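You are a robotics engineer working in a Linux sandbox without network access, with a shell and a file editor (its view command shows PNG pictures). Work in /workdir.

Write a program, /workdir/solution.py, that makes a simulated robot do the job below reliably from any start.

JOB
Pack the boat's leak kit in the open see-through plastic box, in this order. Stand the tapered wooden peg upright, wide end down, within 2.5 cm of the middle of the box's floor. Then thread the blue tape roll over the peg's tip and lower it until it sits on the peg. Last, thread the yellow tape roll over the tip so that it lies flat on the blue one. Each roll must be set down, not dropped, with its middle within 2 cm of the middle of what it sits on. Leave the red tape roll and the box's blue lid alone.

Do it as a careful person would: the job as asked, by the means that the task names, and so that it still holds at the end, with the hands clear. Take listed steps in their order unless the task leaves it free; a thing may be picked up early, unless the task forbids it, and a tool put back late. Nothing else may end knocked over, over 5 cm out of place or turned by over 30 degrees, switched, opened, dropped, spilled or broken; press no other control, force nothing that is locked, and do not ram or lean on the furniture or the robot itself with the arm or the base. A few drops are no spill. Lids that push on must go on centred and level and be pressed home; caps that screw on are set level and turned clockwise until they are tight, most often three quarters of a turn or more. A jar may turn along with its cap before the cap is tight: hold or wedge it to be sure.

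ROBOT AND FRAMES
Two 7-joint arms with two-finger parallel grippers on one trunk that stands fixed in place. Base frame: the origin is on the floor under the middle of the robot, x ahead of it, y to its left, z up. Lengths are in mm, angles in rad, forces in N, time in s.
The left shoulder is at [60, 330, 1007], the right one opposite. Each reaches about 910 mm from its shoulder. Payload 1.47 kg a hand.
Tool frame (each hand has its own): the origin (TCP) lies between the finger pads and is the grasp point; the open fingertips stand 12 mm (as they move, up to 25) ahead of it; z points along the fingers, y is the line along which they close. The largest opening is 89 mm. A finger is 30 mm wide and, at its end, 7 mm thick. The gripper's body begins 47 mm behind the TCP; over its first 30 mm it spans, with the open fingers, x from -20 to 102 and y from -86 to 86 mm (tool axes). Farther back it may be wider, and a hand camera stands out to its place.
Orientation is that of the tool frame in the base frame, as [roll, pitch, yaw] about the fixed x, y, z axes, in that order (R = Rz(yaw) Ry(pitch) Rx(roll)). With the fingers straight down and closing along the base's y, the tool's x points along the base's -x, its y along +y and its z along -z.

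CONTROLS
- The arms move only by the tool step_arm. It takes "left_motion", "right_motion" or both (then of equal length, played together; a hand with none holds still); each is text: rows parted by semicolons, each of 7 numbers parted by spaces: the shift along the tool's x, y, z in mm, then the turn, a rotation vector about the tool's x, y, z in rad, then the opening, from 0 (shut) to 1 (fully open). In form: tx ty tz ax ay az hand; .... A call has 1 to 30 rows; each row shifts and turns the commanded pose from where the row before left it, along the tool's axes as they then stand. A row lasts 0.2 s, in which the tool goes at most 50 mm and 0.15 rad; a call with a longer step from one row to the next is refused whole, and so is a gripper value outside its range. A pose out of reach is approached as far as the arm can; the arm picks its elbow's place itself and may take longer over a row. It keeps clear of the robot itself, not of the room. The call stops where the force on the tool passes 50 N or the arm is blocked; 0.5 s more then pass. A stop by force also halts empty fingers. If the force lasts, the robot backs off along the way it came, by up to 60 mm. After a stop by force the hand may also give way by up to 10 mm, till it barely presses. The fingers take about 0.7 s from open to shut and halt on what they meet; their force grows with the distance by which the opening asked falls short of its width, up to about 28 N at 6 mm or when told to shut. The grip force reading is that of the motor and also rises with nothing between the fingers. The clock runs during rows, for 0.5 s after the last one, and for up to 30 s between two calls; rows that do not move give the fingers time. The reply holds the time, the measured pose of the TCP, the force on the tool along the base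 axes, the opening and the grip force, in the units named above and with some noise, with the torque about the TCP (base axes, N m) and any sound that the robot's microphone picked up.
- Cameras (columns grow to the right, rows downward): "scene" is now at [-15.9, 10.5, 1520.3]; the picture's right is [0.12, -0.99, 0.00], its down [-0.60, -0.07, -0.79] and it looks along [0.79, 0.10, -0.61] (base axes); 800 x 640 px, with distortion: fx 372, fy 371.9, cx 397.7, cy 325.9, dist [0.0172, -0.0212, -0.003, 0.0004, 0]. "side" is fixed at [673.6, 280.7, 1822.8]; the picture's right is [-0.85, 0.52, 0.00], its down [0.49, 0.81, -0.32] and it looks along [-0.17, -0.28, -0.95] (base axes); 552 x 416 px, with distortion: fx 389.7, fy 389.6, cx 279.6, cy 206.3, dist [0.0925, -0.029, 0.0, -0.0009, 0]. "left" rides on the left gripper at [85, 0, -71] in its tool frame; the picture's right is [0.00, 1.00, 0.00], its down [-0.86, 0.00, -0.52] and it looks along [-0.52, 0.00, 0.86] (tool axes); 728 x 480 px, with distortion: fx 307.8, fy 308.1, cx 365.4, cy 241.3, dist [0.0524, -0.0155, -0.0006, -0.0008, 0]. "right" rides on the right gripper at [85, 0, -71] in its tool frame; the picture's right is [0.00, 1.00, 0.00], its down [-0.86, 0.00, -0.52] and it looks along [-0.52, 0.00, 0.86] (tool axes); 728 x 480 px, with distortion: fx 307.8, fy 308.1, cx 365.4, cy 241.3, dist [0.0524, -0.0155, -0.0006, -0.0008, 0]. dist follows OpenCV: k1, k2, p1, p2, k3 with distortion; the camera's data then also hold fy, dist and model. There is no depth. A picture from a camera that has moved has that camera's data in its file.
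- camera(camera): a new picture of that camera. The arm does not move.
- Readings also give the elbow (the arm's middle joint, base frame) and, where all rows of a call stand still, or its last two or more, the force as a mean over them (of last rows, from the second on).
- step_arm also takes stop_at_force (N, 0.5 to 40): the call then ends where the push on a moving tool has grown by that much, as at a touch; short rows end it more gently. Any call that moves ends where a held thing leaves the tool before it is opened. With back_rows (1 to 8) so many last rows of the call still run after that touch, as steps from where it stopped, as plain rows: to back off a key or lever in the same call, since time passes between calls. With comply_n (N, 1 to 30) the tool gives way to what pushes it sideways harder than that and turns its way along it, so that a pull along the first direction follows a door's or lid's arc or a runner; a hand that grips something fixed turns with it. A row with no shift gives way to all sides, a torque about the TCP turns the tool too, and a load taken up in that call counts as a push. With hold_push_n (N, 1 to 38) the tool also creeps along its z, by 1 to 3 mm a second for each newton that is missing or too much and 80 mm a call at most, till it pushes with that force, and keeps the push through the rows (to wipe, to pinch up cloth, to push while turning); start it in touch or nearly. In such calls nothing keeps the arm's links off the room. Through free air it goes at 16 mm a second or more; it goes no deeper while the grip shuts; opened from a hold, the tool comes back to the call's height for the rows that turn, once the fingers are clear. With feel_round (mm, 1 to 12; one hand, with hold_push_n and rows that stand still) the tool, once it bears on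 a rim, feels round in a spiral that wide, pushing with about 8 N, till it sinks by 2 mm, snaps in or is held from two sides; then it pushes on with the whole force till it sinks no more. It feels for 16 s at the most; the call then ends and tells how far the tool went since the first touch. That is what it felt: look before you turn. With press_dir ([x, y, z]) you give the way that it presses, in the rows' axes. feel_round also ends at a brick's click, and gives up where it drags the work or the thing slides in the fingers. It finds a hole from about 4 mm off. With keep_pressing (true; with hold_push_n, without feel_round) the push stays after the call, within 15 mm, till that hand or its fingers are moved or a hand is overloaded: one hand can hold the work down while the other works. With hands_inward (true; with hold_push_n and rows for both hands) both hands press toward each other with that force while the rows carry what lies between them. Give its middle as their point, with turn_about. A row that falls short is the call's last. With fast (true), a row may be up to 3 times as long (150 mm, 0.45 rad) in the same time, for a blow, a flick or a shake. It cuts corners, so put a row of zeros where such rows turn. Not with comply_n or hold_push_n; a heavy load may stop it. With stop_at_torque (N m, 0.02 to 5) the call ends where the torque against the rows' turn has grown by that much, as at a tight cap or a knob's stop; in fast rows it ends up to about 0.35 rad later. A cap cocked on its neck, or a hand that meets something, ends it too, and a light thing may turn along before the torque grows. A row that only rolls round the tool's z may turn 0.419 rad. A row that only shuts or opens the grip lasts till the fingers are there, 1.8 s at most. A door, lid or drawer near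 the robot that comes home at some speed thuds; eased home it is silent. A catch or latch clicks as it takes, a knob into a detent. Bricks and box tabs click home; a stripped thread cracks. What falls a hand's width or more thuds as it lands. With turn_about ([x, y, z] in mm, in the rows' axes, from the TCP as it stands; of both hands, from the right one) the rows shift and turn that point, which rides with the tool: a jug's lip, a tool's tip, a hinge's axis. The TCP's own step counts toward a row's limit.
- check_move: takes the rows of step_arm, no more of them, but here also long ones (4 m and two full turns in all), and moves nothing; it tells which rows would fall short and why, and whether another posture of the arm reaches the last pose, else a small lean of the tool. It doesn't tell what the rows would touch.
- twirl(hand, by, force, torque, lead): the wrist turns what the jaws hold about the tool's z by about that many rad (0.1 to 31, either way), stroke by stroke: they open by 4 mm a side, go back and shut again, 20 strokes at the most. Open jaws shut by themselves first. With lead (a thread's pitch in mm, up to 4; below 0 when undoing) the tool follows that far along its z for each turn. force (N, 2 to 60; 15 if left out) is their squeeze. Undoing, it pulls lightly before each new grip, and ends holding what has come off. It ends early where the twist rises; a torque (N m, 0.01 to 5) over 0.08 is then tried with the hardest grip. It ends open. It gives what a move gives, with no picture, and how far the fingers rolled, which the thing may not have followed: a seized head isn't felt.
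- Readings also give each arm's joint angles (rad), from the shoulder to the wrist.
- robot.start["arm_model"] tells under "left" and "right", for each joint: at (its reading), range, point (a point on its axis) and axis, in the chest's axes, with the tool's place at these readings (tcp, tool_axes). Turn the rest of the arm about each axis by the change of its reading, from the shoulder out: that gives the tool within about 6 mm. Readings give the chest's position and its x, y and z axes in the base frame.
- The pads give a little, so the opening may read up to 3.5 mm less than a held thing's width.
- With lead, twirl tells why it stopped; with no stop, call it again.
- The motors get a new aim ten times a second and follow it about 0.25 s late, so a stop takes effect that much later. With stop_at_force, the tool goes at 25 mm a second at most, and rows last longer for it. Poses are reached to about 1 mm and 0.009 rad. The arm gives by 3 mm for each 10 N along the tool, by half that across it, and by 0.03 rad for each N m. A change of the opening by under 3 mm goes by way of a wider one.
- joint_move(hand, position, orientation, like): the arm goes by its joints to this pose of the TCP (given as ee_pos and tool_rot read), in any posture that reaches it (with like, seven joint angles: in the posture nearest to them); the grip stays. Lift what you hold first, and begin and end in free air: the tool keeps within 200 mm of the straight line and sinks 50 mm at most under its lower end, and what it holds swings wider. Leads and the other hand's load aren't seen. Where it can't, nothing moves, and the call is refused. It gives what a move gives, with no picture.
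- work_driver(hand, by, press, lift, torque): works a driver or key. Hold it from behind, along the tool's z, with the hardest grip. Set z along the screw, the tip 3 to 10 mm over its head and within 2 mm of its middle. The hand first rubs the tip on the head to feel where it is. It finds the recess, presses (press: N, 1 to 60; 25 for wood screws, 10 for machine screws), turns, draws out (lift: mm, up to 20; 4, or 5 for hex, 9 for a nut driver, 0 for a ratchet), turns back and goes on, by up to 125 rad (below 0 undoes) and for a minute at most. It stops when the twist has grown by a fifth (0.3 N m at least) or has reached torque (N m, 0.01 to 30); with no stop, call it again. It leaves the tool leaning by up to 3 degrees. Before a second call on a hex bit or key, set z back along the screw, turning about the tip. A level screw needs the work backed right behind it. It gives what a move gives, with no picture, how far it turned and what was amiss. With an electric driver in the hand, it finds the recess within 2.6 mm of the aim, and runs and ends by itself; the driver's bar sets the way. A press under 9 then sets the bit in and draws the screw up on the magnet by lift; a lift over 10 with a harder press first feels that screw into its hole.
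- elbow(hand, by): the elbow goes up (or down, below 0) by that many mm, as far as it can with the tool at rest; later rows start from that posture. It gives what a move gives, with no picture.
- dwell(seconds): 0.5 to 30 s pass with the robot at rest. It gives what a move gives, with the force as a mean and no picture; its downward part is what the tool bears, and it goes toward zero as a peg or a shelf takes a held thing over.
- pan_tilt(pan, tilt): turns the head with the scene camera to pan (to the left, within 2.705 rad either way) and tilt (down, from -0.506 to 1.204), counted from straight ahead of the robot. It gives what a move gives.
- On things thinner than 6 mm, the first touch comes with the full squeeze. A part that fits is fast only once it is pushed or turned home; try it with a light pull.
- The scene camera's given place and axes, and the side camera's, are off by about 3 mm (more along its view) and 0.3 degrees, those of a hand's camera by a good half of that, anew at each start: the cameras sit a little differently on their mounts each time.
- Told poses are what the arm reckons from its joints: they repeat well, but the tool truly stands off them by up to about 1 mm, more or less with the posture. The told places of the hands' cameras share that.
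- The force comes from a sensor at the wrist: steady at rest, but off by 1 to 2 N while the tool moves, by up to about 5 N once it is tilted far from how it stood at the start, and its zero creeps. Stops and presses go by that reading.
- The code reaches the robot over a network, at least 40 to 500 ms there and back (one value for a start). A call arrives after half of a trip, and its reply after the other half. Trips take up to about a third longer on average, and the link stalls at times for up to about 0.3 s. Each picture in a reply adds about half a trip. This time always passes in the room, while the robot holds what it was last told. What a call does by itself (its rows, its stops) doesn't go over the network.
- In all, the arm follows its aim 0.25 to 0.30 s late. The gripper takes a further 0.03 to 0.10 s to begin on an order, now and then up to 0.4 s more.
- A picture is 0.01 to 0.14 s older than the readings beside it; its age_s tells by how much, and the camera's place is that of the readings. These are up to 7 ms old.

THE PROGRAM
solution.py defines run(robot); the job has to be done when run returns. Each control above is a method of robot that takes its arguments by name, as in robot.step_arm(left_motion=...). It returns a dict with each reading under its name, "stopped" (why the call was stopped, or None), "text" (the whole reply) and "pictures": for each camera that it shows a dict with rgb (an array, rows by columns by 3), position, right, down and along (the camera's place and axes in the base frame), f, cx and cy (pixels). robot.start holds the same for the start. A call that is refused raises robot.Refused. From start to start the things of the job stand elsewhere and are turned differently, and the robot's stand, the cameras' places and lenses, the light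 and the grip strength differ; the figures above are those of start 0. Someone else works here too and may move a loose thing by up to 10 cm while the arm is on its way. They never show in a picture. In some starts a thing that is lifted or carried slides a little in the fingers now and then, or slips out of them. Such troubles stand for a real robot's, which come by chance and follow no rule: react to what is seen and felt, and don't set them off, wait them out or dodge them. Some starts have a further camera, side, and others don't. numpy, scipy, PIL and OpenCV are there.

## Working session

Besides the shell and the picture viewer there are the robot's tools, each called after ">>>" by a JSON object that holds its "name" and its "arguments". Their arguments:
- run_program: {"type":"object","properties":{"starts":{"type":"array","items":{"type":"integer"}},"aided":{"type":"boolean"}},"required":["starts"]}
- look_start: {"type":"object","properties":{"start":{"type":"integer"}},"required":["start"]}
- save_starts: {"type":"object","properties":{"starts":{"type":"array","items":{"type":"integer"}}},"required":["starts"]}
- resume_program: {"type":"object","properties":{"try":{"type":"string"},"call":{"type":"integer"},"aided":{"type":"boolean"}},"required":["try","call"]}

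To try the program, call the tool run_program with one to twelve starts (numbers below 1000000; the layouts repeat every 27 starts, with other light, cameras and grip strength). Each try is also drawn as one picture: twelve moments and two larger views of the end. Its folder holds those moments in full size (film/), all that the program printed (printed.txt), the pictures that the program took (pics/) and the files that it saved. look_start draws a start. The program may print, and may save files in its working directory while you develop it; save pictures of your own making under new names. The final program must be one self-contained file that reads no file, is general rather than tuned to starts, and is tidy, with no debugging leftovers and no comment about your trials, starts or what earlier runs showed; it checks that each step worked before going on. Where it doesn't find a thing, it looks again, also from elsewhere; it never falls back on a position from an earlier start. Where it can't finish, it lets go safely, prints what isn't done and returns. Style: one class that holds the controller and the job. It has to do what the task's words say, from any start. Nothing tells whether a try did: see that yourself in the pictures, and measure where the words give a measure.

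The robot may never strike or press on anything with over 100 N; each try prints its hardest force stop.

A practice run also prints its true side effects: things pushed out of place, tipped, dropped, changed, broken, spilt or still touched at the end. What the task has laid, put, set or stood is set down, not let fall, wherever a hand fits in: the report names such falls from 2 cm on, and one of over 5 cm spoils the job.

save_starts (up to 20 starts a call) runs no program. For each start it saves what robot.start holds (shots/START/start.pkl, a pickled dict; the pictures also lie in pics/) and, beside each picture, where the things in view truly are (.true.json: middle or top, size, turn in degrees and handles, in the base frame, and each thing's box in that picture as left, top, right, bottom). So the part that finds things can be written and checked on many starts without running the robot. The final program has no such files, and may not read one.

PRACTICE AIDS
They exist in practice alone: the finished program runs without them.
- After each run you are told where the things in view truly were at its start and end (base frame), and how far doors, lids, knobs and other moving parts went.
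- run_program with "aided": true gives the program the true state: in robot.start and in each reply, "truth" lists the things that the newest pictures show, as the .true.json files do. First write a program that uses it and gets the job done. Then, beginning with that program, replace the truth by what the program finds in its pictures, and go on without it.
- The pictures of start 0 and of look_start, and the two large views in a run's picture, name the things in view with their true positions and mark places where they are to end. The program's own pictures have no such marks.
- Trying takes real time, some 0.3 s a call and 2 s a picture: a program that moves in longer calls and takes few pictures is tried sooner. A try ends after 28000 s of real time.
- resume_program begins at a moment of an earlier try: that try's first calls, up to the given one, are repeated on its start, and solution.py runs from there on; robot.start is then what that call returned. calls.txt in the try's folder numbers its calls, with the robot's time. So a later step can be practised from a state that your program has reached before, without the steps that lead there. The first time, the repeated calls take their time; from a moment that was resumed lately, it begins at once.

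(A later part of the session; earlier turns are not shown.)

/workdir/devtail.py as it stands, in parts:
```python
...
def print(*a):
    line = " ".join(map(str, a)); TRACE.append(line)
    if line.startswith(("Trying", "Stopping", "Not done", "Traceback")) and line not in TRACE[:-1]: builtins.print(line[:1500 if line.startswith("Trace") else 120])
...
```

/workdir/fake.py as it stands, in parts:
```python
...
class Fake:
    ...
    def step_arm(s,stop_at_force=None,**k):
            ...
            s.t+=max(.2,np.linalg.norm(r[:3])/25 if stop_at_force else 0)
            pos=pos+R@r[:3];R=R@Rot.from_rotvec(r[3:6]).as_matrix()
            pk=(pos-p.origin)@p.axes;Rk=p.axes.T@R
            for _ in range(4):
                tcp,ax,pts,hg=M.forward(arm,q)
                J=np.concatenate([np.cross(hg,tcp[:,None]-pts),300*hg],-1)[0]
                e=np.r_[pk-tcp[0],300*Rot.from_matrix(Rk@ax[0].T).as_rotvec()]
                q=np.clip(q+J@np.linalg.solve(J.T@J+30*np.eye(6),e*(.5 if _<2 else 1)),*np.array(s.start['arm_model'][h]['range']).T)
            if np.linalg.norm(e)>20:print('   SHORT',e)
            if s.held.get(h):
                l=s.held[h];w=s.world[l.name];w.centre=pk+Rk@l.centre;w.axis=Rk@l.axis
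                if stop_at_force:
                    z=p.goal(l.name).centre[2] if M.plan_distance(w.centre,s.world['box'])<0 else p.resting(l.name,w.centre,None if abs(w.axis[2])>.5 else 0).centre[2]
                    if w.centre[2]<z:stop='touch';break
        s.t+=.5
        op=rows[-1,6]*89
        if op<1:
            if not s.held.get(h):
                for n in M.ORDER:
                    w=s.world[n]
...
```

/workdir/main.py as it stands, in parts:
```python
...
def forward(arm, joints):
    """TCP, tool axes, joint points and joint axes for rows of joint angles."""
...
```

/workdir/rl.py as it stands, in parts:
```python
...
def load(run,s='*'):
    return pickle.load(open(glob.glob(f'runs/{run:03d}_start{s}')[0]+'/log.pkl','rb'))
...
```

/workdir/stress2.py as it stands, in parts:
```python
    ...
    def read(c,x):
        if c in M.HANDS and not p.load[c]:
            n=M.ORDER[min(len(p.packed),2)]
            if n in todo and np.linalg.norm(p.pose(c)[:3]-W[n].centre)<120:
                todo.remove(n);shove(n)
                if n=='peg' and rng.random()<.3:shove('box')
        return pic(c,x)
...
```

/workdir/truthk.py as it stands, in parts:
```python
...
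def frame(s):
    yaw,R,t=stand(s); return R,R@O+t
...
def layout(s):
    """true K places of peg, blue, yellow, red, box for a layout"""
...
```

```bash
cd /workdir && cat /tmp/s2/140.txt; echo; cat dbg.py; cat t_case.py; cat t_why.py | head -50; python - <<'E'
from truthk import *
for s in range(27):
    a,o=frame(s);l=layout(s)
    sh=(np.array([60,330,1007])-o)@a
    print(s,sh.round(),{k:(np.round(l[k][:2]).astype(int).tolist(),int(np.linalg.norm(np.r_[l[k][:2],20]-sh))) for k in('peg','blue','yellow')})
E
```

```text
   SHORT [ -9.95 -22.82  -0.     0.09   0.   -14.45]
   SHORT [-16.25 -43.28   0.03  -0.     0.01 -27.11]
  route fail left [  8.08 458.89  78.27  -0.35   0.79   0.  ] [-139.8   622.32  226.8    -0.17    0.      0.  ]
   strain 1052.8 1052.8 gap [[53.]] [(53.0, 'yellow', -41), (55.0, 'fix-1', -41), (92.0, 'red', -53)]
   strain 13.1 1081.1 gap [[111.]] [(239.0, 'fix-1', -45), (250.0, 'red', -45), (265.0, 'fix3', -29)]
  route fail left [  8.08 458.89  78.27  -0.35   0.79   0.  ] [-139.8   733.46  226.8     0.17    0.      0.  ]
   strain 1052.8 1052.8 gap [[53.]] [(53.0, 'yellow', -41), (55.0, 'fix-1', -41), (92.0, 'red', -53)]
   strain 1026.0 1069.7 gap [[99.]] [(239.0, 'fix-1', -33), (260.0, 'red', -33), (273.0, 'lid', -33)]
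  route fail left [  8.08 458.89  78.27  -0.35   0.79   0.  ] [-177.81  837.89  226.8     0.52    0.      0.  ]
   strain 1052.8 1052.8 gap [[53.]] [(53.0, 'yellow', -41), (55.0, 'fix-1', -41), (92.0, 'red', -53)]
   strain 1034.4 1060.8 gap [[76.]] [(253.0, 'fix-1', -33), (291.0, 'lid', -33), (293.0, 'fix0', -33)]
  route fail left [  8.08 458.89  78.27  -0.35   0.79   0.  ] [-209.8   883.58  226.8     0.7     0.      0.  ]
   strain 1052.8 1052.8 gap [[53.]] [(53.0, 'yellow', -41), (55.0, 'fix-1', -41), (92.0, 'red', -53)]
   strain 1037.4 1057.8 gap [[68.]] [(270.0, 'fix-1', -33), (305.0, 'fix0', -33), (312.0, 'lid', -33)]
  route fail left [  8.08 458.89  78.27  -0.35   0.79   0.  ] [-120.    458.89  220.      0.      0.4     0.  ]
   strain 1052.8 1052.8 gap [[53.]] [(53.0, 'yellow', -41), (55.0, 'fix-1', -41), (92.0, 'red', -53)]
   strain 17.1 1052.8 gap [[87.]] [(200.0, 'fix8', -29), (223.0, 'fix3', -29), (229.0, 'fix-1', -45)]
  route fail left [  8.08 458.89  78.27  -0.35   0.79   0.  ] [  4.8  442.59  78.12  -0.05   0.79  -0.  ]
   strain 1052.8 1052.8 gap [[53.]] [(53.0, 'yellow', -41), (55.0, 'fix-1', -41), (92.0, 'red', -53)]
   strain 0.0 1052.8 gap [[48.]] [(52.0, 'yellow', -53), (55.0, 'fix-1', -53), (108.0, 'red', -53)]
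Trying again: the left arm has no clear way
  route fail left [  8.08 458.89  78.27  -0.35   0.79   0.  ] [-139.8   622.32  226.8    -0.17    0.      0.  ]
   strain 1052.8 1052.8 gap [[53.]] [(53.0, 'yellow', -41), (55.0, 'fix-1', -41), (92.0, 'red', -53)]
   strain 13.1 1081.1 gap [[111.]] [(239.0, 'fix-1', -45), (250.0, 'red', -45), (265.0, 'fix3', -29)]
  route fail left [  8.08 458.89  78.27  -0.35   0.79   0.  ] [-139.8   733.46  226.8     0.17    0.      0.  ]
   strain 1052.8 1052.8 gap [[53.]] [(53.0, 'yellow', -41), (55.0, 'fix-1', -41), (92.0, 'red', -53)]
   strain 1026.0 1069.7 gap [[99.]] [(239.0, 'fix-1', -33), (260.0, 'red', -33), (273.0, 'lid', -33)]
  route fail left [  8.08 458.89  78.27  -0.35   0.79   0.  ] [-177.81  837.89  226.8     0.52    0.      0.  ]
   strain 1052.8 1052.8 gap [[53.]] [(53.0, 'yellow', -41), (55.0, 'fix-1', -41), (92.0, 'red', -53)]
   strain 1034.4 1060.8 gap [[76.]] [(253.0, 'fix-1', -33), (291.0, 'lid', -33), (293.0, 'fix0', -33)]
  route fail left [  8.08 458.89  78.27  -0.35   0.79   0.  ] [-209.8   883.58  226.8     0.7     0.      0.  ]
   strain 1052.8 1052.8 gap [[53.]] [(53.0, 'yellow', -41), (55.0, 'fix-1', -41), (92.0, 'red', -53)]
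   strain 1037.4 1057.8 gap [[68.]] [(270.0, 'fix-1', -33), (305.0, 'fix0', -33), (312.0, 'lid', -33)]
  route fail left [  8.08 458.89  78.27  -0.35   0.79   0.  ] [-120.    458.89  220.      0.      0.4     0.  ]
   strain 1052.8 1052.8 gap [[53.]] [(53.0, 'yellow', -41), (55.0, 'fix-1', -41), (92.0, 'red', -53)]
   strain 17.1 1052.8 gap [[87.]] [(200.0, 'fix8', -29), (223.0, 'fix3', -29), (229.0, 'fix-1', -45)]
  route fail left [  8.08 458.89  78.27  -0.35   0.79   0.  ] [-139.8   622.32  226.8    -0.17    0.      0.  ]
   strain 1052.8 1052.8 gap [[53.]] [(53.0, 'yellow', -41), (55.0, 'fix-1', -41), (92.0, 'red', -53)]
   strain 13.1 1081.1 gap [[111.]] [(239.0, 'fix-1', -45), (250.0, 'red', -45), (265.0, 'fix3', -29)]
  route fail left [  8.08 458.89  78.27  -0.35   0.79   0.  ] [-139.8   733.46  226.8     0.17    0.      0.  ]
   strain 1052.8 1052.8 gap [[53.]] [(53.0, 'yellow', -41), (55.0, 'fix-1', -41), (92.0, 'red', -53)]
   strain 1026.0 1069.7 gap [[99.]] [(239.0, 'fix-1', -33), (260.0, 'red', -33), (273.0, 'lid', -33)]
  route fail left [  8.08 458.89  78.27  -0.35   0.79   0.  ] [-177.81  837.89  226.8     0.52    0.      0.  ]
   strain 1052.8 1052.8 gap [[53.]] [(53.0, 'yellow', -41), (55.0, 'fix-1', -41), (92.0, 'red', -53)]
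   strain 1034.4 1060.8 gap [[76.]] [(253.0, 'fix-1', -33), (291.0, 'lid', -33), (293.0, 'fix0', -33)]
  route fail left [  8.08 458.89  78.27  -0.35   0.79   0.  ] [-209.8   883.58  226.8     0.7     0.      0.  ]
   strain 1052.8 1052.8 gap [[53.]] [(53.0, 'yellow', -41), (55.0, 'fix-1', -41), (92.0, 'red', -53)]
   strain 1037.4 1057.8 gap [[68.]] [(270.0, 'fix-1', -33), (305.0, 'fix0', -33), (312.0, 'lid', -33)]
  route fail left [  8.08 458.89  78.27  -0.35   0.79   0.  ] [-120.    458.89  220.      0.      0.4     0.  ]
   strain 1052.8 1052.8 gap [[53.]] [(53.0, 'yellow', -41), (55.0, 'fix-1', -41), (92.0, 'red', -53)]
   strain 17.1 1052.8 gap [[87.]] [(200.0, 'fix8', -29), (223.0, 'fix3', -29), (229.0, 'fix-1', -45)]
  route fail left [  8.08 458.89  78.27  -0.35   0.79   0.  ] [-139.8   622.32  226.8    -0.17    0.      0.  ]
   strain 1052.8 1052.8 gap [[53.]] [(53.0, 'yellow', -41), (55.0, 'fix-1', -41), (92.0, 'red', -53)]
   strain 13.1 1081.1 gap [[111.]] [(239.0, 'fix-1', -45), (250.0, 'red', -45), (265.0, 'fix3', -29)]
  route fail left [  8.08 458.89  78.27  -0.35   0.79   0.  ] [-139.8   733.46  226.8     0.17    0.      0.  ]
   strain 1052.8 1052.8 gap [[53.]] [(53.0, 'yellow', -41), (55.0, 'fix-1', -41), (92.0, 'red', -53)]
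   strain 1026.0 1069.7 gap [[99.]] [(239.0, 'fix-1', -33), (260.0, 'red', -33), (273.0, 'lid', -33)]
  route fail left [  8.08 458.89  78.27  -0.35   0.79   0.  ] [-177.81  837.89  226.8     0.52    0.      0.  ]
   strain 1052.8 1052.8 gap [[53.]] [(53.0, 'yellow', -41), (55.0, 'fix-1', -41), (92.0, 'red', -53)]
   strain 1034.4 1060.8 gap [[76.]] [(253.0, 'fix-1', -33), (291.0, 'lid', -33), (293.0, 'fix0', -33)]
  route fail left [  8.08 458.89  78.27  -0.35   0.79   0.  ] [-209.8   883.58  226.8     0.7     0.      0.  ]
   strain 1052.8 1052.8 gap [[53.]] [(53.0, 'yellow', -41), (55.0, 'fix-1', -41), (92.0, 'red', -53)]
   strain 1037.4 1057.8 gap [[68.]] [(270.0, 'fix-1', -33), (305.0, 'fix0', -33), (312.0, 'lid', -33)]
  route fail left [  8.08 458.89  78.27  -0.35   0.79   0.  ] [-120.    458.89  220.      0.      0.4     0.  ]
   strain 1052.8 1052.8 gap [[53.]] [(53.0, 'yellow', -41), (55.0, 'fix-1', -41), (92.0, 'red', -53)]
   strain 17.1 1052.8 gap [[87.]] [(200.0, 'fix8', -29), (223.0, 'fix3', -29), (229.0, 'fix-1', -45)]
  route fail left [  8.08 458.89  78.27  -0.35   0.79   0.  ] [ -3.94 443.    67.5   -0.05   0.96  -0.  ]
   strain 1052.8 1052.8 gap [[53.]] [(53.0, 'yellow', -41), (55.0, 'fix-1', -41), (92.0, 'red', -53)]
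   strain 0.0 1052.8 gap [[7.]] [(45.0, 'fix-1', -53), (49.0, 'yellow', -53), (103.0, 'fix0', -53)]
Trying again: the left arm has no clear way
  route fail left [  8.08 458.89  78.27  -0.35   0.79   0.  ] [-139.8   622.32  226.8    -0.17    0.      0.  ]
   strain 1052.8 1052.8 gap [[53.]] [(53.0, 'yellow', -41), (55.0, 'fix-1', -41), (92.0, 'red', -53)]
   strain 13.1 1081.1 gap [[111.]] [(239.0, 'fix-1', -45), (250.0, 'red', -45), (265.0, 'fix3', -29)]
  route fail left [  8.08 458.89  78.27  -0.35   0.79   0.  ] [-139.8   733.46  226.8     0.17    0.      0.  ]
   strain 1052.8 1052.8 gap [[53.]] [(53.0, 'yellow', -41), (55.0, 'fix-1', -41), (92.0, 'red', -53)]
   strain 1026.0 1069.7 gap [[99.]] [(239.0, 'fix-1', -33), (260.0, 'red', -33), (273.0, 'lid', -33)]
  route fail left [  8.08 458.89  78.27  -0.35   0.79   0.  ] [-177.81  837.89  226.8     0.52    0.      0.  ]
   strain 1052.8 1052.8 gap [[53.]] [(53.0, 'yellow', -41), (55.0, 'fix-1', -41), (92.0, 'red', -53)]
   strain 1034.4 1060.8 gap [[76.]] [(253.0, 'fix-1', -33), (291.0, 'lid', -33), (293.0, 'fix0', -33)]
  route fail left [  8.08 458.89  78.27  -0.35   0.79   0.  ] [-209.8   883.58  226.8     0.7     0.      0.  ]
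   strain 1052.8 1052.8 gap [[53.]] [(53.0, 'yellow', -41), (55.0, 'fix-1', -41), (92.0, 'red', -53)]
   strain 1037.4 1057.8 gap [[68.]] [(270.0, 'fix-1', -33), (305.0, 'fix0', -33), (312.0, 'lid', -33)]
  route fail left [  8.08 458.89  78.27  -0.35   0.79   0.  ] [-120.    458.89  220.      0.      0.4     0.  ]
   strain 1052.8 1052.8 gap [[53.]] [(53.0, 'yellow', -41), (55.0, 'fix-1', -41), (92.0, 'red', -53)]
   strain 17.1 1052.8 gap [[87.]] [(200.0, 'fix8', -29), (223.0, 'fix3', -29), (229.0, 'fix-1', -45)]
  route fail left [  8.08 458.89  78.27  -0.35   0.79   0.  ] [-139.8   622.32  226.8    -0.17    0.      0.  ]
   strain 1052.8 1052.8 gap [[53.]] [(53.0, 'yellow', -41), (55.0, 'fix-1', -41), (92.0, 'red', -53)]
   strain 13.1 1081.1 gap [[111.]] [(239.0, 'fix-1', -45), (250.0, 'red', -45), (265.0, 'fix3', -29)]
  route fail left [  8.08 458.89  78.27  -0.35   0.79   0.  ] [-139.8   733.46  226.8     0.17    0.      0.  ]
   strain 1052.8 1052.8 gap [[53.]] [(53.0, 'yellow', -41), (55.0, 'fix-1', -41), (92.0, 'red', -53)]
   strain 1026.0 1069.7 gap [[99.]] [(239.0, 'fix-1', -33), (260.0, 'red', -33), (273.0, 'lid', -33)]
  route fail left [  8.08 458.89  78.27  -0.35   0.79   0.  ] [-177.81  837.89  226.8     0.52    0.      0.  ]
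   strain 1052.8 1052.8 gap [[53.]] [(53.0, 'yellow', -41), (55.0, 'fix-1', -41), (92.0, 'red', -53)]
   strain 1034.4 1060.8 gap [[76.]] [(253.0, 'fix-1', -33), (291.0, 'lid', -33), (293.0, 'fix0', -33)]
  route fail left [  8.08 458.89  78.27  -0.35   0.79   0.  ] [-209.8   883.58  226.8     0.7     0.      0.  ]
   strain 1052.8 1052.8 gap [[53.]] [(53.0, 'yellow', -41), (55.0, 'fix-1', -41), (92.0, 'red', -53)]
   strain 1037.4 1057.8 gap [[68.]] [(270.0, 'fix-1', -33), (305.0, 'fix0', -33), (312.0, 'lid', -33)]
  route fail left [  8.08 458.89  78.27  -0.35   0.79   0.  ] [-120.    458.89  220.      0.      0.4     0.  ]
   strain 1052.8 1052.8 gap [[53.]] [(53.0, 'yellow', -41), (55.0, 'fix-1', -41), (92.0, 'red', -53)]
   strain 17.1 1052.8 gap [[87.]] [(200.0, 'fix8', -29), (223.0, 'fix3', -29), (229.0, 'fix-1', -45)]
  route fail left [  8.08 458.89  78.27  -0.35   0.79   0.  ] [-139.8   622.32  226.8    -0.17    0.      0.  ]
   strain 1052.8 1052.8 gap [[53.]] [(53.0, 'yellow', -41), (55.0, 'fix-1', -41), (92.0, 'red', -53)]
   strain 13.1 1081.1 gap [[111.]] [(239.0, 'fix-1', -45), (250.0, 'red', -45), (265.0, 'fix3', -29)]
  route fail left [  8.08 458.89  78.27  -0.35   0.79   0.  ] [-139.8   733.46  226.8     0.17    0.      0.  ]
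   strain 1052.8 1052.8 gap [[53.]] [(53.0, 'yellow', -41), (55.0, 'fix-1', -41), (92.0, 'red', -53)]
   strain 1026.0 1069.7 gap [[99.]] [(239.0, 'fix-1', -33), (260.0, 'red', -33), (273.0, 'lid', -33)]
  route fail left [  8.08 458.89  78.27  -0.35   0.79   0.  ] [-177.81  837.89  226.8     0.52    0.      0.  ]
   strain 1052.8 1052.8 gap [[53.]] [(53.0, 'yellow', -41), (55.0, 'fix-1', -41), (92.0, 'red', -53)]
   strain 1034.4 1060.8 gap [[76.]] [(253.0, 'fix-1', -33), (291.0, 'lid', -33), (293.0, 'fix0', -33)]
  route fail left [  8.08 458.89  78.27  -0.35   0.79   0.  ] [-209.8   883.58  226.8     0.7     0.      0.  ]
   strain 1052.8 1052.8 gap [[53.]] [(53.0, 'yellow', -41), (55.0, 'fix-1', -41), (92.0, 'red', -53)]
   strain 1037.4 1057.8 gap [[68.]] [(270.0, 'fix-1', -33), (305.0, 'fix0', -33), (312.0, 'lid', -33)]
  route fail left [  8.08 458.89  78.27  -0.35   0.79   0.  ] [-120.    458.89  220.      0.      0.4     0.  ]
   strain 1052.8 1052.8 gap [[53.]] [(53.0, 'yellow', -41), (55.0, 'fix-1', -41), (92.0, 'red', -53)]
   strain 17.1 1052.8 gap [[87.]] [(200.0, 'fix8', -29), (223.0, 'fix3', -29), (229.0, 'fix-1', -45)]
  route fail left [  8.08 458.89  78.27  -0.35   0.79   0.  ] [ 74.43 462.5   94.08   1.    -0.35  -0.  ]
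   strain 1052.8 1052.8 gap [[53.]] [(53.0, 'yellow', -41), (55.0, 'fix-1', -41), (92.0, 'red', -53)]
   strain 0.3 1052.8 gap [[21.]] [(21.0, 'fix3', -5), (59.0, 'yellow', -45), (72.0, 'fix-1', -45)]
Trying again: the left arm has no clear way
  route fail left [  8.08 458.89  78.27  -0.35   0.79   0.  ] [-139.8   622.32  226.8    -0.17    0.      0.  ]
   strain 1052.8 1052.8 gap [[53.]] [(53.0, 'yellow', -41), (55.0, 'fix-1', -41), (92.0, 'red', -53)]
   strain 13.1 1081.1 gap [[111.]] [(239.0, 'fix-1', -45), (250.0, 'red', -45), (265.0, 'fix3', -29)]
  route fail left [  8.08 458.89  78.27  -0.35   0.79   0.  ] [-139.8   733.46  226.8     0.17    0.      0.  ]
   strain 1052.8 1052.8 gap [[53.]] [(53.0, 'yellow', -41), (55.0, 'fix-1', -41), (92.0, 'red', -53)]
   strain 1026.0 1069.7 gap [[99.]] [(239.0, 'fix-1', -33), (260.0, 'red', -33), (273.0, 'lid', -33)]
  route fail left [  8.08 458.89  78.27  -0.35   0.79   0.  ] [-177.81  837.89  226.8     0.52    0.      0.  ]
   strain 1052.8 1052.8 gap [[53.]] [(53.0, 'yellow', -41), (55.0, 'fix-1', -41), (92.0, 'red', -53)]
   strain 1034.4 1060.8 gap [[76.]] [(253.0, 'fix-1', -33), (291.0, 'lid', -33), (293.0, 'fix0', -33)]
  route fail left [  8.08 458.89  78.27  -0.35   0.79   0.  ] [-209.8   883.58  226.8     0.7     0.      0.  ]
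   strain 1052.8 1052.8 gap [[53.]] [(53.0, 'yellow', -41), (55.0, 'fix-1', -41), (92.0, 'red', -53)]
   strain 1037.4 1057.8 gap [[68.]] [(270.0, 'fix-1', -33), (305.0, 'fix0', -33), (312.0, 'lid', -33)]
  route fail left [  8.08 458.89  78.27  -0.35   0.79   0.  ] [-120.    458.89  220.      0.      0.4     0.  ]
   strain 1052.8 1052.8 gap [[53.]] [(53.0, 'yellow', -41), (55.0, 'fix-1', -41), (92.0, 'red', -53)]
   strain 17.1 1052.8 gap [[87.]] [(200.0, 'fix8', -29), (223.0, 'fix3', -29), (229.0, 'fix-1', -45)]
  route fail left [  8.08 458.89  78.27  -0.35   0.79   0.  ] [-139.8   622.32  226.8    -0.17    0.      0.  ]
   strain 1052.8 1052.8 gap [[53.]] [(53.0, 'yellow', -41), (55.0, 'fix-1', -41), (92.0, 'red', -53)]
   strain 13.1 1081.1 gap [[111.]] [(239.0, 'fix-1', -45), (250.0, 'red', -45), (265.0, 'fix3', -29)]
  route fail left [  8.08 458.89  78.27  -0.35   0.79   0.  ] [-139.8   733.46  226.8     0.17    0.      0.  ]
   strain 1052.8 1052.8 gap [[53.]] [(53.0, 'yellow', -41), (55.0, 'fix-1', -41), (92.0, 'red', -53)]
   strain 1026.0 1069.7 gap [[99.]] [(239.0, 'fix-1', -33), (260.0, 'red', -33), (273.0, 'lid', -33)]
  route fail left [  8.08 458.89  78.27  -0.35   0.79   0.  ] [-177.81  837.89  226.8     0.52    0.      0.  ]
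   strain 1052.8 1052.8 gap [[53.]] [(53.0, 'yellow', -41), (55.0, 'fix-1', -41), (92.0, 'red', -53)]
   strain 1034.4 1060.8 gap [[76.]] [(253.0, 'fix-1', -33), (291.0, 'lid', -33), (293.0, 'fix0', -33)]
  route fail left [  8.08 458.89  78.27  -0.35   0.79   0.  ] [-209.8   883.58  226.8     0.7     0.      0.  ]
   strain 1052.8 1052.8 gap [[53.]] [(53.0, 'yellow', -41), (55.0, 'fix-1', -41), (92.0, 'red', -53)]
   strain 1037.4 1057.8 gap [[68.]] [(270.0, 'fix-1', -33), (305.0, 'fix0', -33), (312.0, 'lid', -33)]
< truncated lines 147-255 >
...-41), (55.0, 'fix-1', -41), (92.0, 'red', -53)]
   strain 1034.4 1060.8 gap [[76.]] [(253.0, 'fix-1', -33), (291.0, 'lid', -33), (293.0, 'fix0', -33)]
  route fail left [  8.08 458.89  78.27  -0.35   0.79   0.  ] [-209.8   883.58  226.8     0.7     0.      0.  ]
   strain 1052.8 1052.8 gap [[53.]] [(53.0, 'yellow', -41), (55.0, 'fix-1', -41), (92.0, 'red', -53)]
   strain 1037.4 1057.8 gap [[68.]] [(270.0, 'fix-1', -33), (305.0, 'fix0', -33), (312.0, 'lid', -33)]
  route fail left [  8.08 458.89  78.27  -0.35   0.79   0.  ] [-120.    458.89  220.      0.      0.4     0.  ]
   strain 1052.8 1052.8 gap [[53.]] [(53.0, 'yellow', -41), (55.0, 'fix-1', -41), (92.0, 'red', -53)]
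   strain 17.1 1052.8 gap [[87.]] [(200.0, 'fix8', -29), (223.0, 'fix3', -29), (229.0, 'fix-1', -45)]
  route fail left [  8.08 458.89  78.27  -0.35   0.79   0.  ] [ 74.43 462.5   94.08   1.    -0.35  -0.  ]
   strain 1052.8 1052.8 gap [[53.]] [(53.0, 'yellow', -41), (55.0, 'fix-1', -41), (92.0, 'red', -53)]
   strain 0.3 1052.8 gap [[21.]] [(21.0, 'fix3', -5), (59.0, 'yellow', -45), (72.0, 'fix-1', -45)]
Trying again: the left arm has no clear way
  route fail left [  8.08 458.89  78.27  -0.35   0.79   0.  ] [-139.8   622.32  226.8    -0.17    0.      0.  ]
   strain 1052.8 1052.8 gap [[53.]] [(53.0, 'yellow', -41), (55.0, 'fix-1', -41), (92.0, 'red', -53)]
   strain 13.1 1081.1 gap [[111.]] [(239.0, 'fix-1', -45), (250.0, 'red', -45), (265.0, 'fix3', -29)]
  route fail left [  8.08 458.89  78.27  -0.35   0.79   0.  ] [-139.8   733.46  226.8     0.17    0.      0.  ]
   strain 1052.8 1052.8 gap [[53.]] [(53.0, 'yellow', -41), (55.0, 'fix-1', -41), (92.0, 'red', -53)]
   strain 1026.0 1069.7 gap [[99.]] [(239.0, 'fix-1', -33), (260.0, 'red', -33), (273.0, 'lid', -33)]
  route fail left [  8.08 458.89  78.27  -0.35   0.79   0.  ] [-177.81  837.89  226.8     0.52    0.      0.  ]
   strain 1052.8 1052.8 gap [[53.]] [(53.0, 'yellow', -41), (55.0, 'fix-1', -41), (92.0, 'red', -53)]
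   strain 1034.4 1060.8 gap [[76.]] [(253.0, 'fix-1', -33), (291.0, 'lid', -33), (293.0, 'fix0', -33)]
  route fail left [  8.08 458.89  78.27  -0.35   0.79   0.  ] [-209.8   883.58  226.8     0.7     0.      0.  ]
   strain 1052.8 1052.8 gap [[53.]] [(53.0, 'yellow', -41), (55.0, 'fix-1', -41), (92.0, 'red', -53)]
   strain 1037.4 1057.8 gap [[68.]] [(270.0, 'fix-1', -33), (305.0, 'fix0', -33), (312.0, 'lid', -33)]
  route fail left [  8.08 458.89  78.27  -0.35   0.79   0.  ] [-120.    458.89  220.      0.      0.4     0.  ]
   strain 1052.8 1052.8 gap [[53.]] [(53.0, 'yellow', -41), (55.0, 'fix-1', -41), (92.0, 'red', -53)]
   strain 17.1 1052.8 gap [[87.]] [(200.0, 'fix8', -29), (223.0, 'fix3', -29), (229.0, 'fix-1', -45)]
  route fail left [  8.08 458.89  78.27  -0.35   0.79   0.  ] [-139.8   622.32  226.8    -0.17    0.      0.  ]
   strain 1052.8 1052.8 gap [[53.]] [(53.0, 'yellow', -41), (55.0, 'fix-1', -41), (92.0, 'red', -53)]
   strain 13.1 1081.1 gap [[111.]] [(239.0, 'fix-1', -45), (250.0, 'red', -45), (265.0, 'fix3', -29)]
  route fail left [  8.08 458.89  78.27  -0.35   0.79   0.  ] [-139.8   733.46  226.8     0.17    0.      0.  ]
   strain 1052.8 1052.8 gap [[53.]] [(53.0, 'yellow', -41), (55.0, 'fix-1', -41), (92.0, 'red', -53)]
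   strain 1026.0 1069.7 gap [[99.]] [(239.0, 'fix-1', -33), (260.0, 'red', -33), (273.0, 'lid', -33)]
  route fail left [  8.08 458.89  78.27  -0.35   0.79   0.  ] [-177.81  837.89  226.8     0.52    0.      0.  ]
   strain 1052.8 1052.8 gap [[53.]] [(53.0, 'yellow', -41), (55.0, 'fix-1', -41), (92.0, 'red', -53)]
   strain 1034.4 1060.8 gap [[76.]] [(253.0, 'fix-1', -33), (291.0, 'lid', -33), (293.0, 'fix0', -33)]
  route fail left [  8.08 458.89  78.27  -0.35   0.79   0.  ] [-209.8   883.58  226.8     0.7     0.      0.  ]
   strain 1052.8 1052.8 gap [[53.]] [(53.0, 'yellow', -41), (55.0, 'fix-1', -41), (92.0, 'red', -53)]
   strain 1037.4 1057.8 gap [[68.]] [(270.0, 'fix-1', -33), (305.0, 'fix0', -33), (312.0, 'lid', -33)]
  route fail left [  8.08 458.89  78.27  -0.35   0.79   0.  ] [-120.    458.89  220.      0.      0.4     0.  ]
   strain 1052.8 1052.8 gap [[53.]] [(53.0, 'yellow', -41), (55.0, 'fix-1', -41), (92.0, 'red', -53)]
   strain 17.1 1052.8 gap [[87.]] [(200.0, 'fix8', -29), (223.0, 'fix3', -29), (229.0, 'fix-1', -45)]
  route fail left [  8.08 458.89  78.27  -0.35   0.79   0.  ] [-139.8   622.32  226.8    -0.17    0.      0.  ]
   strain 1052.8 1052.8 gap [[53.]] [(53.0, 'yellow', -41), (55.0, 'fix-1', -41), (92.0, 'red', -53)]
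   strain 13.1 1081.1 gap [[111.]] [(239.0, 'fix-1', -45), (250.0, 'red', -45), (265.0, 'fix3', -29)]
  route fail left [  8.08 458.89  78.27  -0.35   0.79   0.  ] [-139.8   733.46  226.8     0.17    0.      0.  ]
   strain 1052.8 1052.8 gap [[53.]] [(53.0, 'yellow', -41), (55.0, 'fix-1', -41), (92.0, 'red', -53)]
   strain 1026.0 1069.7 gap [[99.]] [(239.0, 'fix-1', -33), (260.0, 'red', -33), (273.0, 'lid', -33)]
  route fail left [  8.08 458.89  78.27  -0.35   0.79   0.  ] [-177.81  837.89  226.8     0.52    0.      0.  ]
   strain 1052.8 1052.8 gap [[53.]] [(53.0, 'yellow', -41), (55.0, 'fix-1', -41), (92.0, 'red', -53)]
   strain 1034.4 1060.8 gap [[76.]] [(253.0, 'fix-1', -33), (291.0, 'lid', -33), (293.0, 'fix0', -33)]
  route fail left [  8.08 458.89  78.27  -0.35   0.79   0.  ] [-209.8   883.58  226.8     0.7     0.      0.  ]
   strain 1052.8 1052.8 gap [[53.]] [(53.0, 'yellow', -41), (55.0, 'fix-1', -41), (92.0, 'red', -53)]
   strain 1037.4 1057.8 gap [[68.]] [(270.0, 'fix-1', -33), (305.0, 'fix0', -33), (312.0, 'lid', -33)]
  route fail left [  8.08 458.89  78.27  -0.35   0.79   0.  ] [-120.    458.89  220.      0.      0.4     0.  ]
   strain 1052.8 1052.8 gap [[53.]] [(53.0, 'yellow', -41), (55.0, 'fix-1', -41), (92.0, 'red', -53)]
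   strain 17.1 1052.8 gap [[87.]] [(200.0, 'fix8', -29), (223.0, 'fix3', -29), (229.0, 'fix-1', -45)]
  route fail left [  8.08 458.89  78.27  -0.35   0.79   0.  ] [ 74.43 462.5   94.08   1.    -0.35  -0.  ]
   strain 1052.8 1052.8 gap [[53.]] [(53.0, 'yellow', -41), (55.0, 'fix-1', -41), (92.0, 'red', -53)]
   strain 0.3 1052.8 gap [[21.]] [(21.0, 'fix3', -5), (59.0, 'yellow', -45), (72.0, 'fix-1', -45)]
Trying again: the left arm has no clear way
  route fail left [  8.08 458.89  78.27  -0.35   0.79   0.  ] [-139.8   622.32  226.8    -0.17    0.      0.  ]
   strain 1052.8 1052.8 gap [[53.]] [(53.0, 'yellow', -41), (55.0, 'fix-1', -41), (92.0, 'red', -53)]
   strain 13.1 1081.1 gap [[111.]] [(239.0, 'fix-1', -45), (250.0, 'red', -45), (265.0, 'fix3', -29)]
  route fail left [  8.08 458.89  78.27  -0.35   0.79   0.  ] [-139.8   733.46  226.8     0.17    0.      0.  ]
   strain 1052.8 1052.8 gap [[53.]] [(53.0, 'yellow', -41), (55.0, 'fix-1', -41), (92.0, 'red', -53)]
   strain 1026.0 1069.7 gap [[99.]] [(239.0, 'fix-1', -33), (260.0, 'red', -33), (273.0, 'lid', -33)]
  route fail left [  8.08 458.89  78.27  -0.35   0.79   0.  ] [-177.81  837.89  226.8     0.52    0.      0.  ]
   strain 1052.8 1052.8 gap [[53.]] [(53.0, 'yellow', -41), (55.0, 'fix-1', -41), (92.0, 'red', -53)]
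   strain 1034.4 1060.8 gap [[76.]] [(253.0, 'fix-1', -33), (291.0, 'lid', -33), (293.0, 'fix0', -33)]
  route fail left [  8.08 458.89  78.27  -0.35   0.79   0.  ] [-209.8   883.58  226.8     0.7     0.      0.  ]
   strain 1052.8 1052.8 gap [[53.]] [(53.0, 'yellow', -41), (55.0, 'fix-1', -41), (92.0, 'red', -53)]
   strain 1037.4 1057.8 gap [[68.]] [(270.0, 'fix-1', -33), (305.0, 'fix0', -33), (312.0, 'lid', -33)]
  route fail left [  8.08 458.89  78.27  -0.35   0.79   0.  ] [-120.    458.89  220.      0.      0.4     0.  ]
   strain 1052.8 1052.8 gap [[53.]] [(53.0, 'yellow', -41), (55.0, 'fix-1', -41), (92.0, 'red', -53)]
   strain 17.1 1052.8 gap [[87.]] [(200.0, 'fix8', -29), (223.0, 'fix3', -29), (229.0, 'fix-1', -45)]
Not done: lay the yellow roll on the blue one
R pick peg h20 t35 put [ 56. 156.  41.] h-0 t35; R pick blue h50 t40 put [ 56. 156.  51.] h-0 t40; L pick yellow h-60 t45 put [ 60. 440.   9.] h-20 t45;
peg->[157. 533.  38.] box->[ 56. 156.  34.]
from fake import *
def setup(seed):
    r=Fake(seed);p=P(r);r.p=p;l=layout(seed);r.held={};r.log=[]
    r.world={n:p.resting(n,l[n]) for n in M.ROUND}
    r.world['box']=p.resting('box',l['box'],l['box'][2]);r.world['lid']=p.resting('lid',l['lid'],np.pi/2)
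    p.find_kitchen();p.read_arms();p.choose_parks();p.survey(['box','peg']);return p
def table(p,thing,hover=M.HOVER):
    for h in M.HANDS:
        c,ps=p.holds(h,thing,hover);print(' ',h,' '.join(f't{np.degrees(t):.0f}/h{np.degrees(q[3]):.0f}:{x:.1f}' for t,x,q in zip(M.TILTS,c,ps) if x<1000))
if __name__=='__main__':
    p=setup(18);print(p.parks,[a.points[0] for a in p.arms.values()]);table(p,p.things['peg']);table(p,*p.goal('peg'),0);print(p.plan('peg'))
    p=setup(21);print(p.parks,[a.points[0] for a in p.arms.values()]);p.things['peg']=p.goal('peg')[0];p.packed=['peg'];table(p,p.things['blue']);table(p,*p.goal('blue'),0);print([s.centre for s in p.stopovers('blue',[None])])
def why(p,hand,poses,load=None,opening=None):
    links,strain=M.follow(p.arms[hand],p.joints(hand),poses[None])
    opening=opening or p.opening[hand] or p.state[hand+'_opening'];load=p.load[hand]
    tool=np.concatenate(list(M.hand_balls(opening))+([M.thing_balls(load)] if load else []))
    b=np.r_[M.carried(tool,poses[-1]),links[0,-1]];out=[]
    for k,B in enumerate([M.COUNTER,*M.FIXTURES]):
        g=M.block_distance(b[:,:3],B)-b[:,3];out.append((g.min().round(),f'fix{k-1}',g.argmin()-len(tool)))
    for n,t in p.things.items():
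        g=M.thing_distance(b[:,:3],t)-b[:,3];out.append((g.min().round(),n,g.argmin()-len(tool)))
    print('   strain',strain[0,-1].round(1),strain.max().round(1),'gap',p.gaps(hand,poses[None,-1:],links[:,-1:],opening,load=load).round(),[(float(a),b,int(c)) for a,b,c in sorted(out)[:3]])
def watch():
    old=M.Packer.route
    def route(p,hand,goal):
        r=old(p,hand,goal)
        if r is not None:return r
        else:
            print('  route fail',hand,p.pose(hand),goal);why(p,hand,p.pose(hand)[None]);why(p,hand,np.linspace(p.pose(hand),goal,40))
    M.Packer.route=route
from dbg import *
watch()
for a in sys.argv[1:]:
    s,n,x,y=a.split(',')
    def f(W,p):W[n]=p.resting(n,(float(x),float(y)))
    print('>>',a);trial(int(s),f)
from stress2 import *
import stress2
class Stop(BaseException):pass
plan0=M.Packer.plan
def plan(p,name):
    try:return plan0(p,name)
    except RuntimeError: Stop.p=p;Stop.n=name;raise Stop
M.Packer.plan=plan
def explain(p,hand,thing,hover,top=4):
    f0,g0=M.follow,M.Packer.gaps;K={}
    def follow(arm,j,paths):
        r=f0(arm,j,paths)
        if len(paths)>1:K['s']=r[1];K['p']=paths;K['l']=r[0]
        return r
    def gaps(s,*a,**k):K['g']=g0(s,*a,**k);return K['g']
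    M.follow=follow;M.Packer.gaps=gaps;p.holds(hand,thing,hover);M.follow=f0;M.Packer.gaps=g0
    n=K['g'].shape[1];g=K['g'].min(1);s=K['s'][:,-n:].max(1)
    for i in np.argsort(-g+(s>1000)*100)[:top]:
        j=K['g'][i].argmin();pose=K['p'][i,j-n];tool=np.concatenate(M.hand_balls(M.ROUND[thing.name].opening));b=np.r_[M.carried(tool,pose),K['l'][i,j-n]];out=[]
        for k,B in enumerate([M.COUNTER,*M.FIXTURES]):
            d=M.block_distance(b[:,:3],B)-b[:,3]
            if k==0:d[:24]*=10
            out.append((d.min(),f'fix{k-1}',d.argmin()))
        for m,t in p.things.items():
            if m!=thing.name:d=M.thing_distance(b[:,:3],t)-b[:,3];out.append((d.min(),m,d.argmin()))
        print('   ',hand,np.degrees(pose[3:5]).round(),'gap',g[i].round(1),'at',j,'strain',s[i].round(1),[f"{a:.0f} {m} {tool[c].round() if c<len(tool) else 'link%d'%(c-len(tool))}" for a,m,c in sorted(out)[:2]])
if __name__=='__main__':
  for k in map(int,sys.argv[1:]):
    try:run(k)
    except Stop:
        p=Stop.p;t=p.things[Stop.n];print('==',k,Stop.n,t.centre,'box',p.things['box'].centre,'shoulders',[a.points[0].round() for a in p.arms.values()],{n:x.centre[:2].round() for n,x in p.things.items() if n in M.ORDER})
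        table(p,t);print(' goal');table(p,p.goal(Stop.n),0)
        for h in M.HANDS:explain(p,h,t,M.HOVER,3)
0 [-505.  628.   97.] {'peg': ([79, 344], 653), 'blue': ([135, 512], 654), 'yellow': ([242, 527], 757)}
1 [-555.  628.   97.] {'peg': ([76, 253], 738), 'blue': ([42, 479], 620), 'yellow': ([187, 559], 749)}
2 [-455.  628.   97.] {'peg': ([49, 240], 640), 'blue': ([33, 454], 523), 'yellow': ([164, 550], 628)}
3 [-505.  628.   97.] {'peg': ([77, 345], 651), 'blue': ([163, 600], 673), 'yellow': ([149, 497], 671)}
4 [-555.  578.   97.] {'peg': ([61, 263], 696), 'blue': ([37, 450], 610), 'yellow': ([283, 605], 841)}
5 [-505.  628.   97.] {'peg': ([136, 390], 688), 'blue': ([54, 484], 582), 'yellow': ([242, 572], 753)}
6 [-455.  628.   97.] {'peg': ([107, 386], 616), 'blue': ([21, 477], 505), 'yellow': ([294, 622], 752)}
7 [-505.  678.   97.] {'peg': ([71, 338], 673), 'blue': ([72, 428], 633), 'yellow': ([108, 507], 641)}
8 [-756.  523.   97.] {'peg': ([32, 324], 816), 'blue': ([213, 540], 971), 'yellow': ([71, 524], 830)}
9 [-555.  628.   97.] {'peg': ([18, 465], 600), 'blue': ([25, 378], 636), 'yellow': ([175, 556], 737)}
10 [-505.  678.   97.] {'peg': ([133, 265], 763), 'blue': ([183, 602], 696), 'yellow': ([281, 592], 794)}
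11 [-505.  678.   97.] {'peg': ([140, 268], 768), 'blue': ([80, 468], 626), 'yellow': ([237, 539], 758)}
12 [-455.  678.   97.] {'peg': ([56, 259], 665), 'blue': ([176, 615], 638), 'yellow': ([287, 529], 760)}
13 [-505.  578.   97.] {'peg': ([37, 259], 633), 'blue': ([116, 397], 651), 'yellow': ([191, 481], 706)}
14 [-505.  578.   97.] {'peg': ([123, 263], 706), 'blue': ([157, 622], 667), 'yellow': ([89, 372], 633)}
15 [-505.  578.   97.] {'peg': ([204, 517], 715), 'blue': ([105, 295], 676), 'yellow': ([226, 616], 736)}
16 [-505.  578.   97.] {'peg': ([41, 332], 603), 'blue': ([162, 510], 674), 'yellow': ([32, 495], 548)}
17 [-555.  678.   97.] {'peg': ([98, 346], 736), 'blue': ([96, 279], 767), 'yellow': ([252, 577], 816)}
18 [-505.  578.   97.] {'peg': ([174, 86], 842), 'blue': ([108, 361], 654), 'yellow': ([161, 520], 672)}
19 [-555.  578.   97.] {'peg': ([92, 338], 694), 'blue': ([33, 410], 616), 'yellow': ([72, 521], 634)}
20 [-455.  678.   97.] {'peg': ([122, 437], 630), 'blue': ([33, 464], 538), 'yellow': ([216, 483], 702)}
21 [-190.  988.   97.] {'peg': ([228, 473], 668), 'blue': ([73, 334], 709), 'yellow': ([182, 545], 583)}
22 [-455.  628.   97.] {'peg': ([62, 261], 638), 'blue': ([85, 403], 590), 'yellow': ([139, 597], 599)}
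23 [-505.  628.   97.] {'peg': ([39, 381], 602), 'blue': ([226, 536], 740), 'yellow': ([84, 520], 603)}
24 [-455.  678.   97.] {'peg': ([19, 421], 544), 'blue': ([95, 427], 609), 'yellow': ([287, 626], 747)}
25 [-455.  678.   97.] {'peg': ([44, 487], 539), 'blue': ([37, 403], 568), 'yellow': ([218, 514], 696)}
26 [-555.  678.   97.] {'peg': ([73, 241], 768), 'blue': ([41, 384], 669), 'yellow': ([227, 564], 794)}
```

```bash
cd /workdir && python - <<'E'
s=open('fake.py').read()
s=s.replace("        s.t+=.5\n","        s.t+=.5\n        if np.linalg.norm(e)>20:\n            tcp,ax,_,_=M.forward(arm,q);pos=p.origin+p.axes@tcp[0];R=p.axes@ax[0];print('   joints',q[0].round(2))\n")
open('fake.py','w').write(s)
E
(OMP_NUM_THREADS=1 python stress2.py 112 152 > f2.txt 2>&1 &); OMP_NUM_THREADS=1 python stress2.py 140 | cut -c1-250; cat f2.txt; grep -v "strain\|route fail" /tmp/s2/140.txt | head -20 | cut -c1-250; python - <<'E'
import pickle,numpy as np
print(np.array(pickle.load(open('/workdir/shots/0/start.pkl','rb'))['arm_model']['left']['range']).T)
E
```

```text
140 lay 20 OK cpu 21 picks 4 retries 1 short 2 ['peg->[157. 533.  38.]', 'box->[ 56. 156.  34.]'] ['the left arm did not get there (None)']
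112 lay 5 OK cpu 20 picks 4 retries 0 short 1  
   SHORT [ -9.95 -22.82  -0.     0.09   0.   -14.45]
   SHORT [-16.25 -43.28   0.03  -0.     0.01 -27.11]
   joints [ 3.05  0.23 -2.67  2.59  0.07 -0.02  0.08]
Trying again: the left arm did not get there (None)
R pick peg h20 t35 put [ 56. 156.  41.] h-0 t35; R pick blue h50 t40 put [ 56. 156.  51.] h-0 t40; L pick yellow h-60 t45 put [ 60. 440.   9.] h-20 t45; R pick yellow h37 t40 put [ 56. 156.  69.] h20 t40;
peg->[157. 533.  38.] box->[ 56. 156.  34.]
[[-3.05433 -2.02458 -3.05433 -0.05236 -3.05433 -1.65806 -3.05433]
 [ 3.05433  2.05949  3.05433  3.15905  3.05433  3.10669  3.05433]]
```

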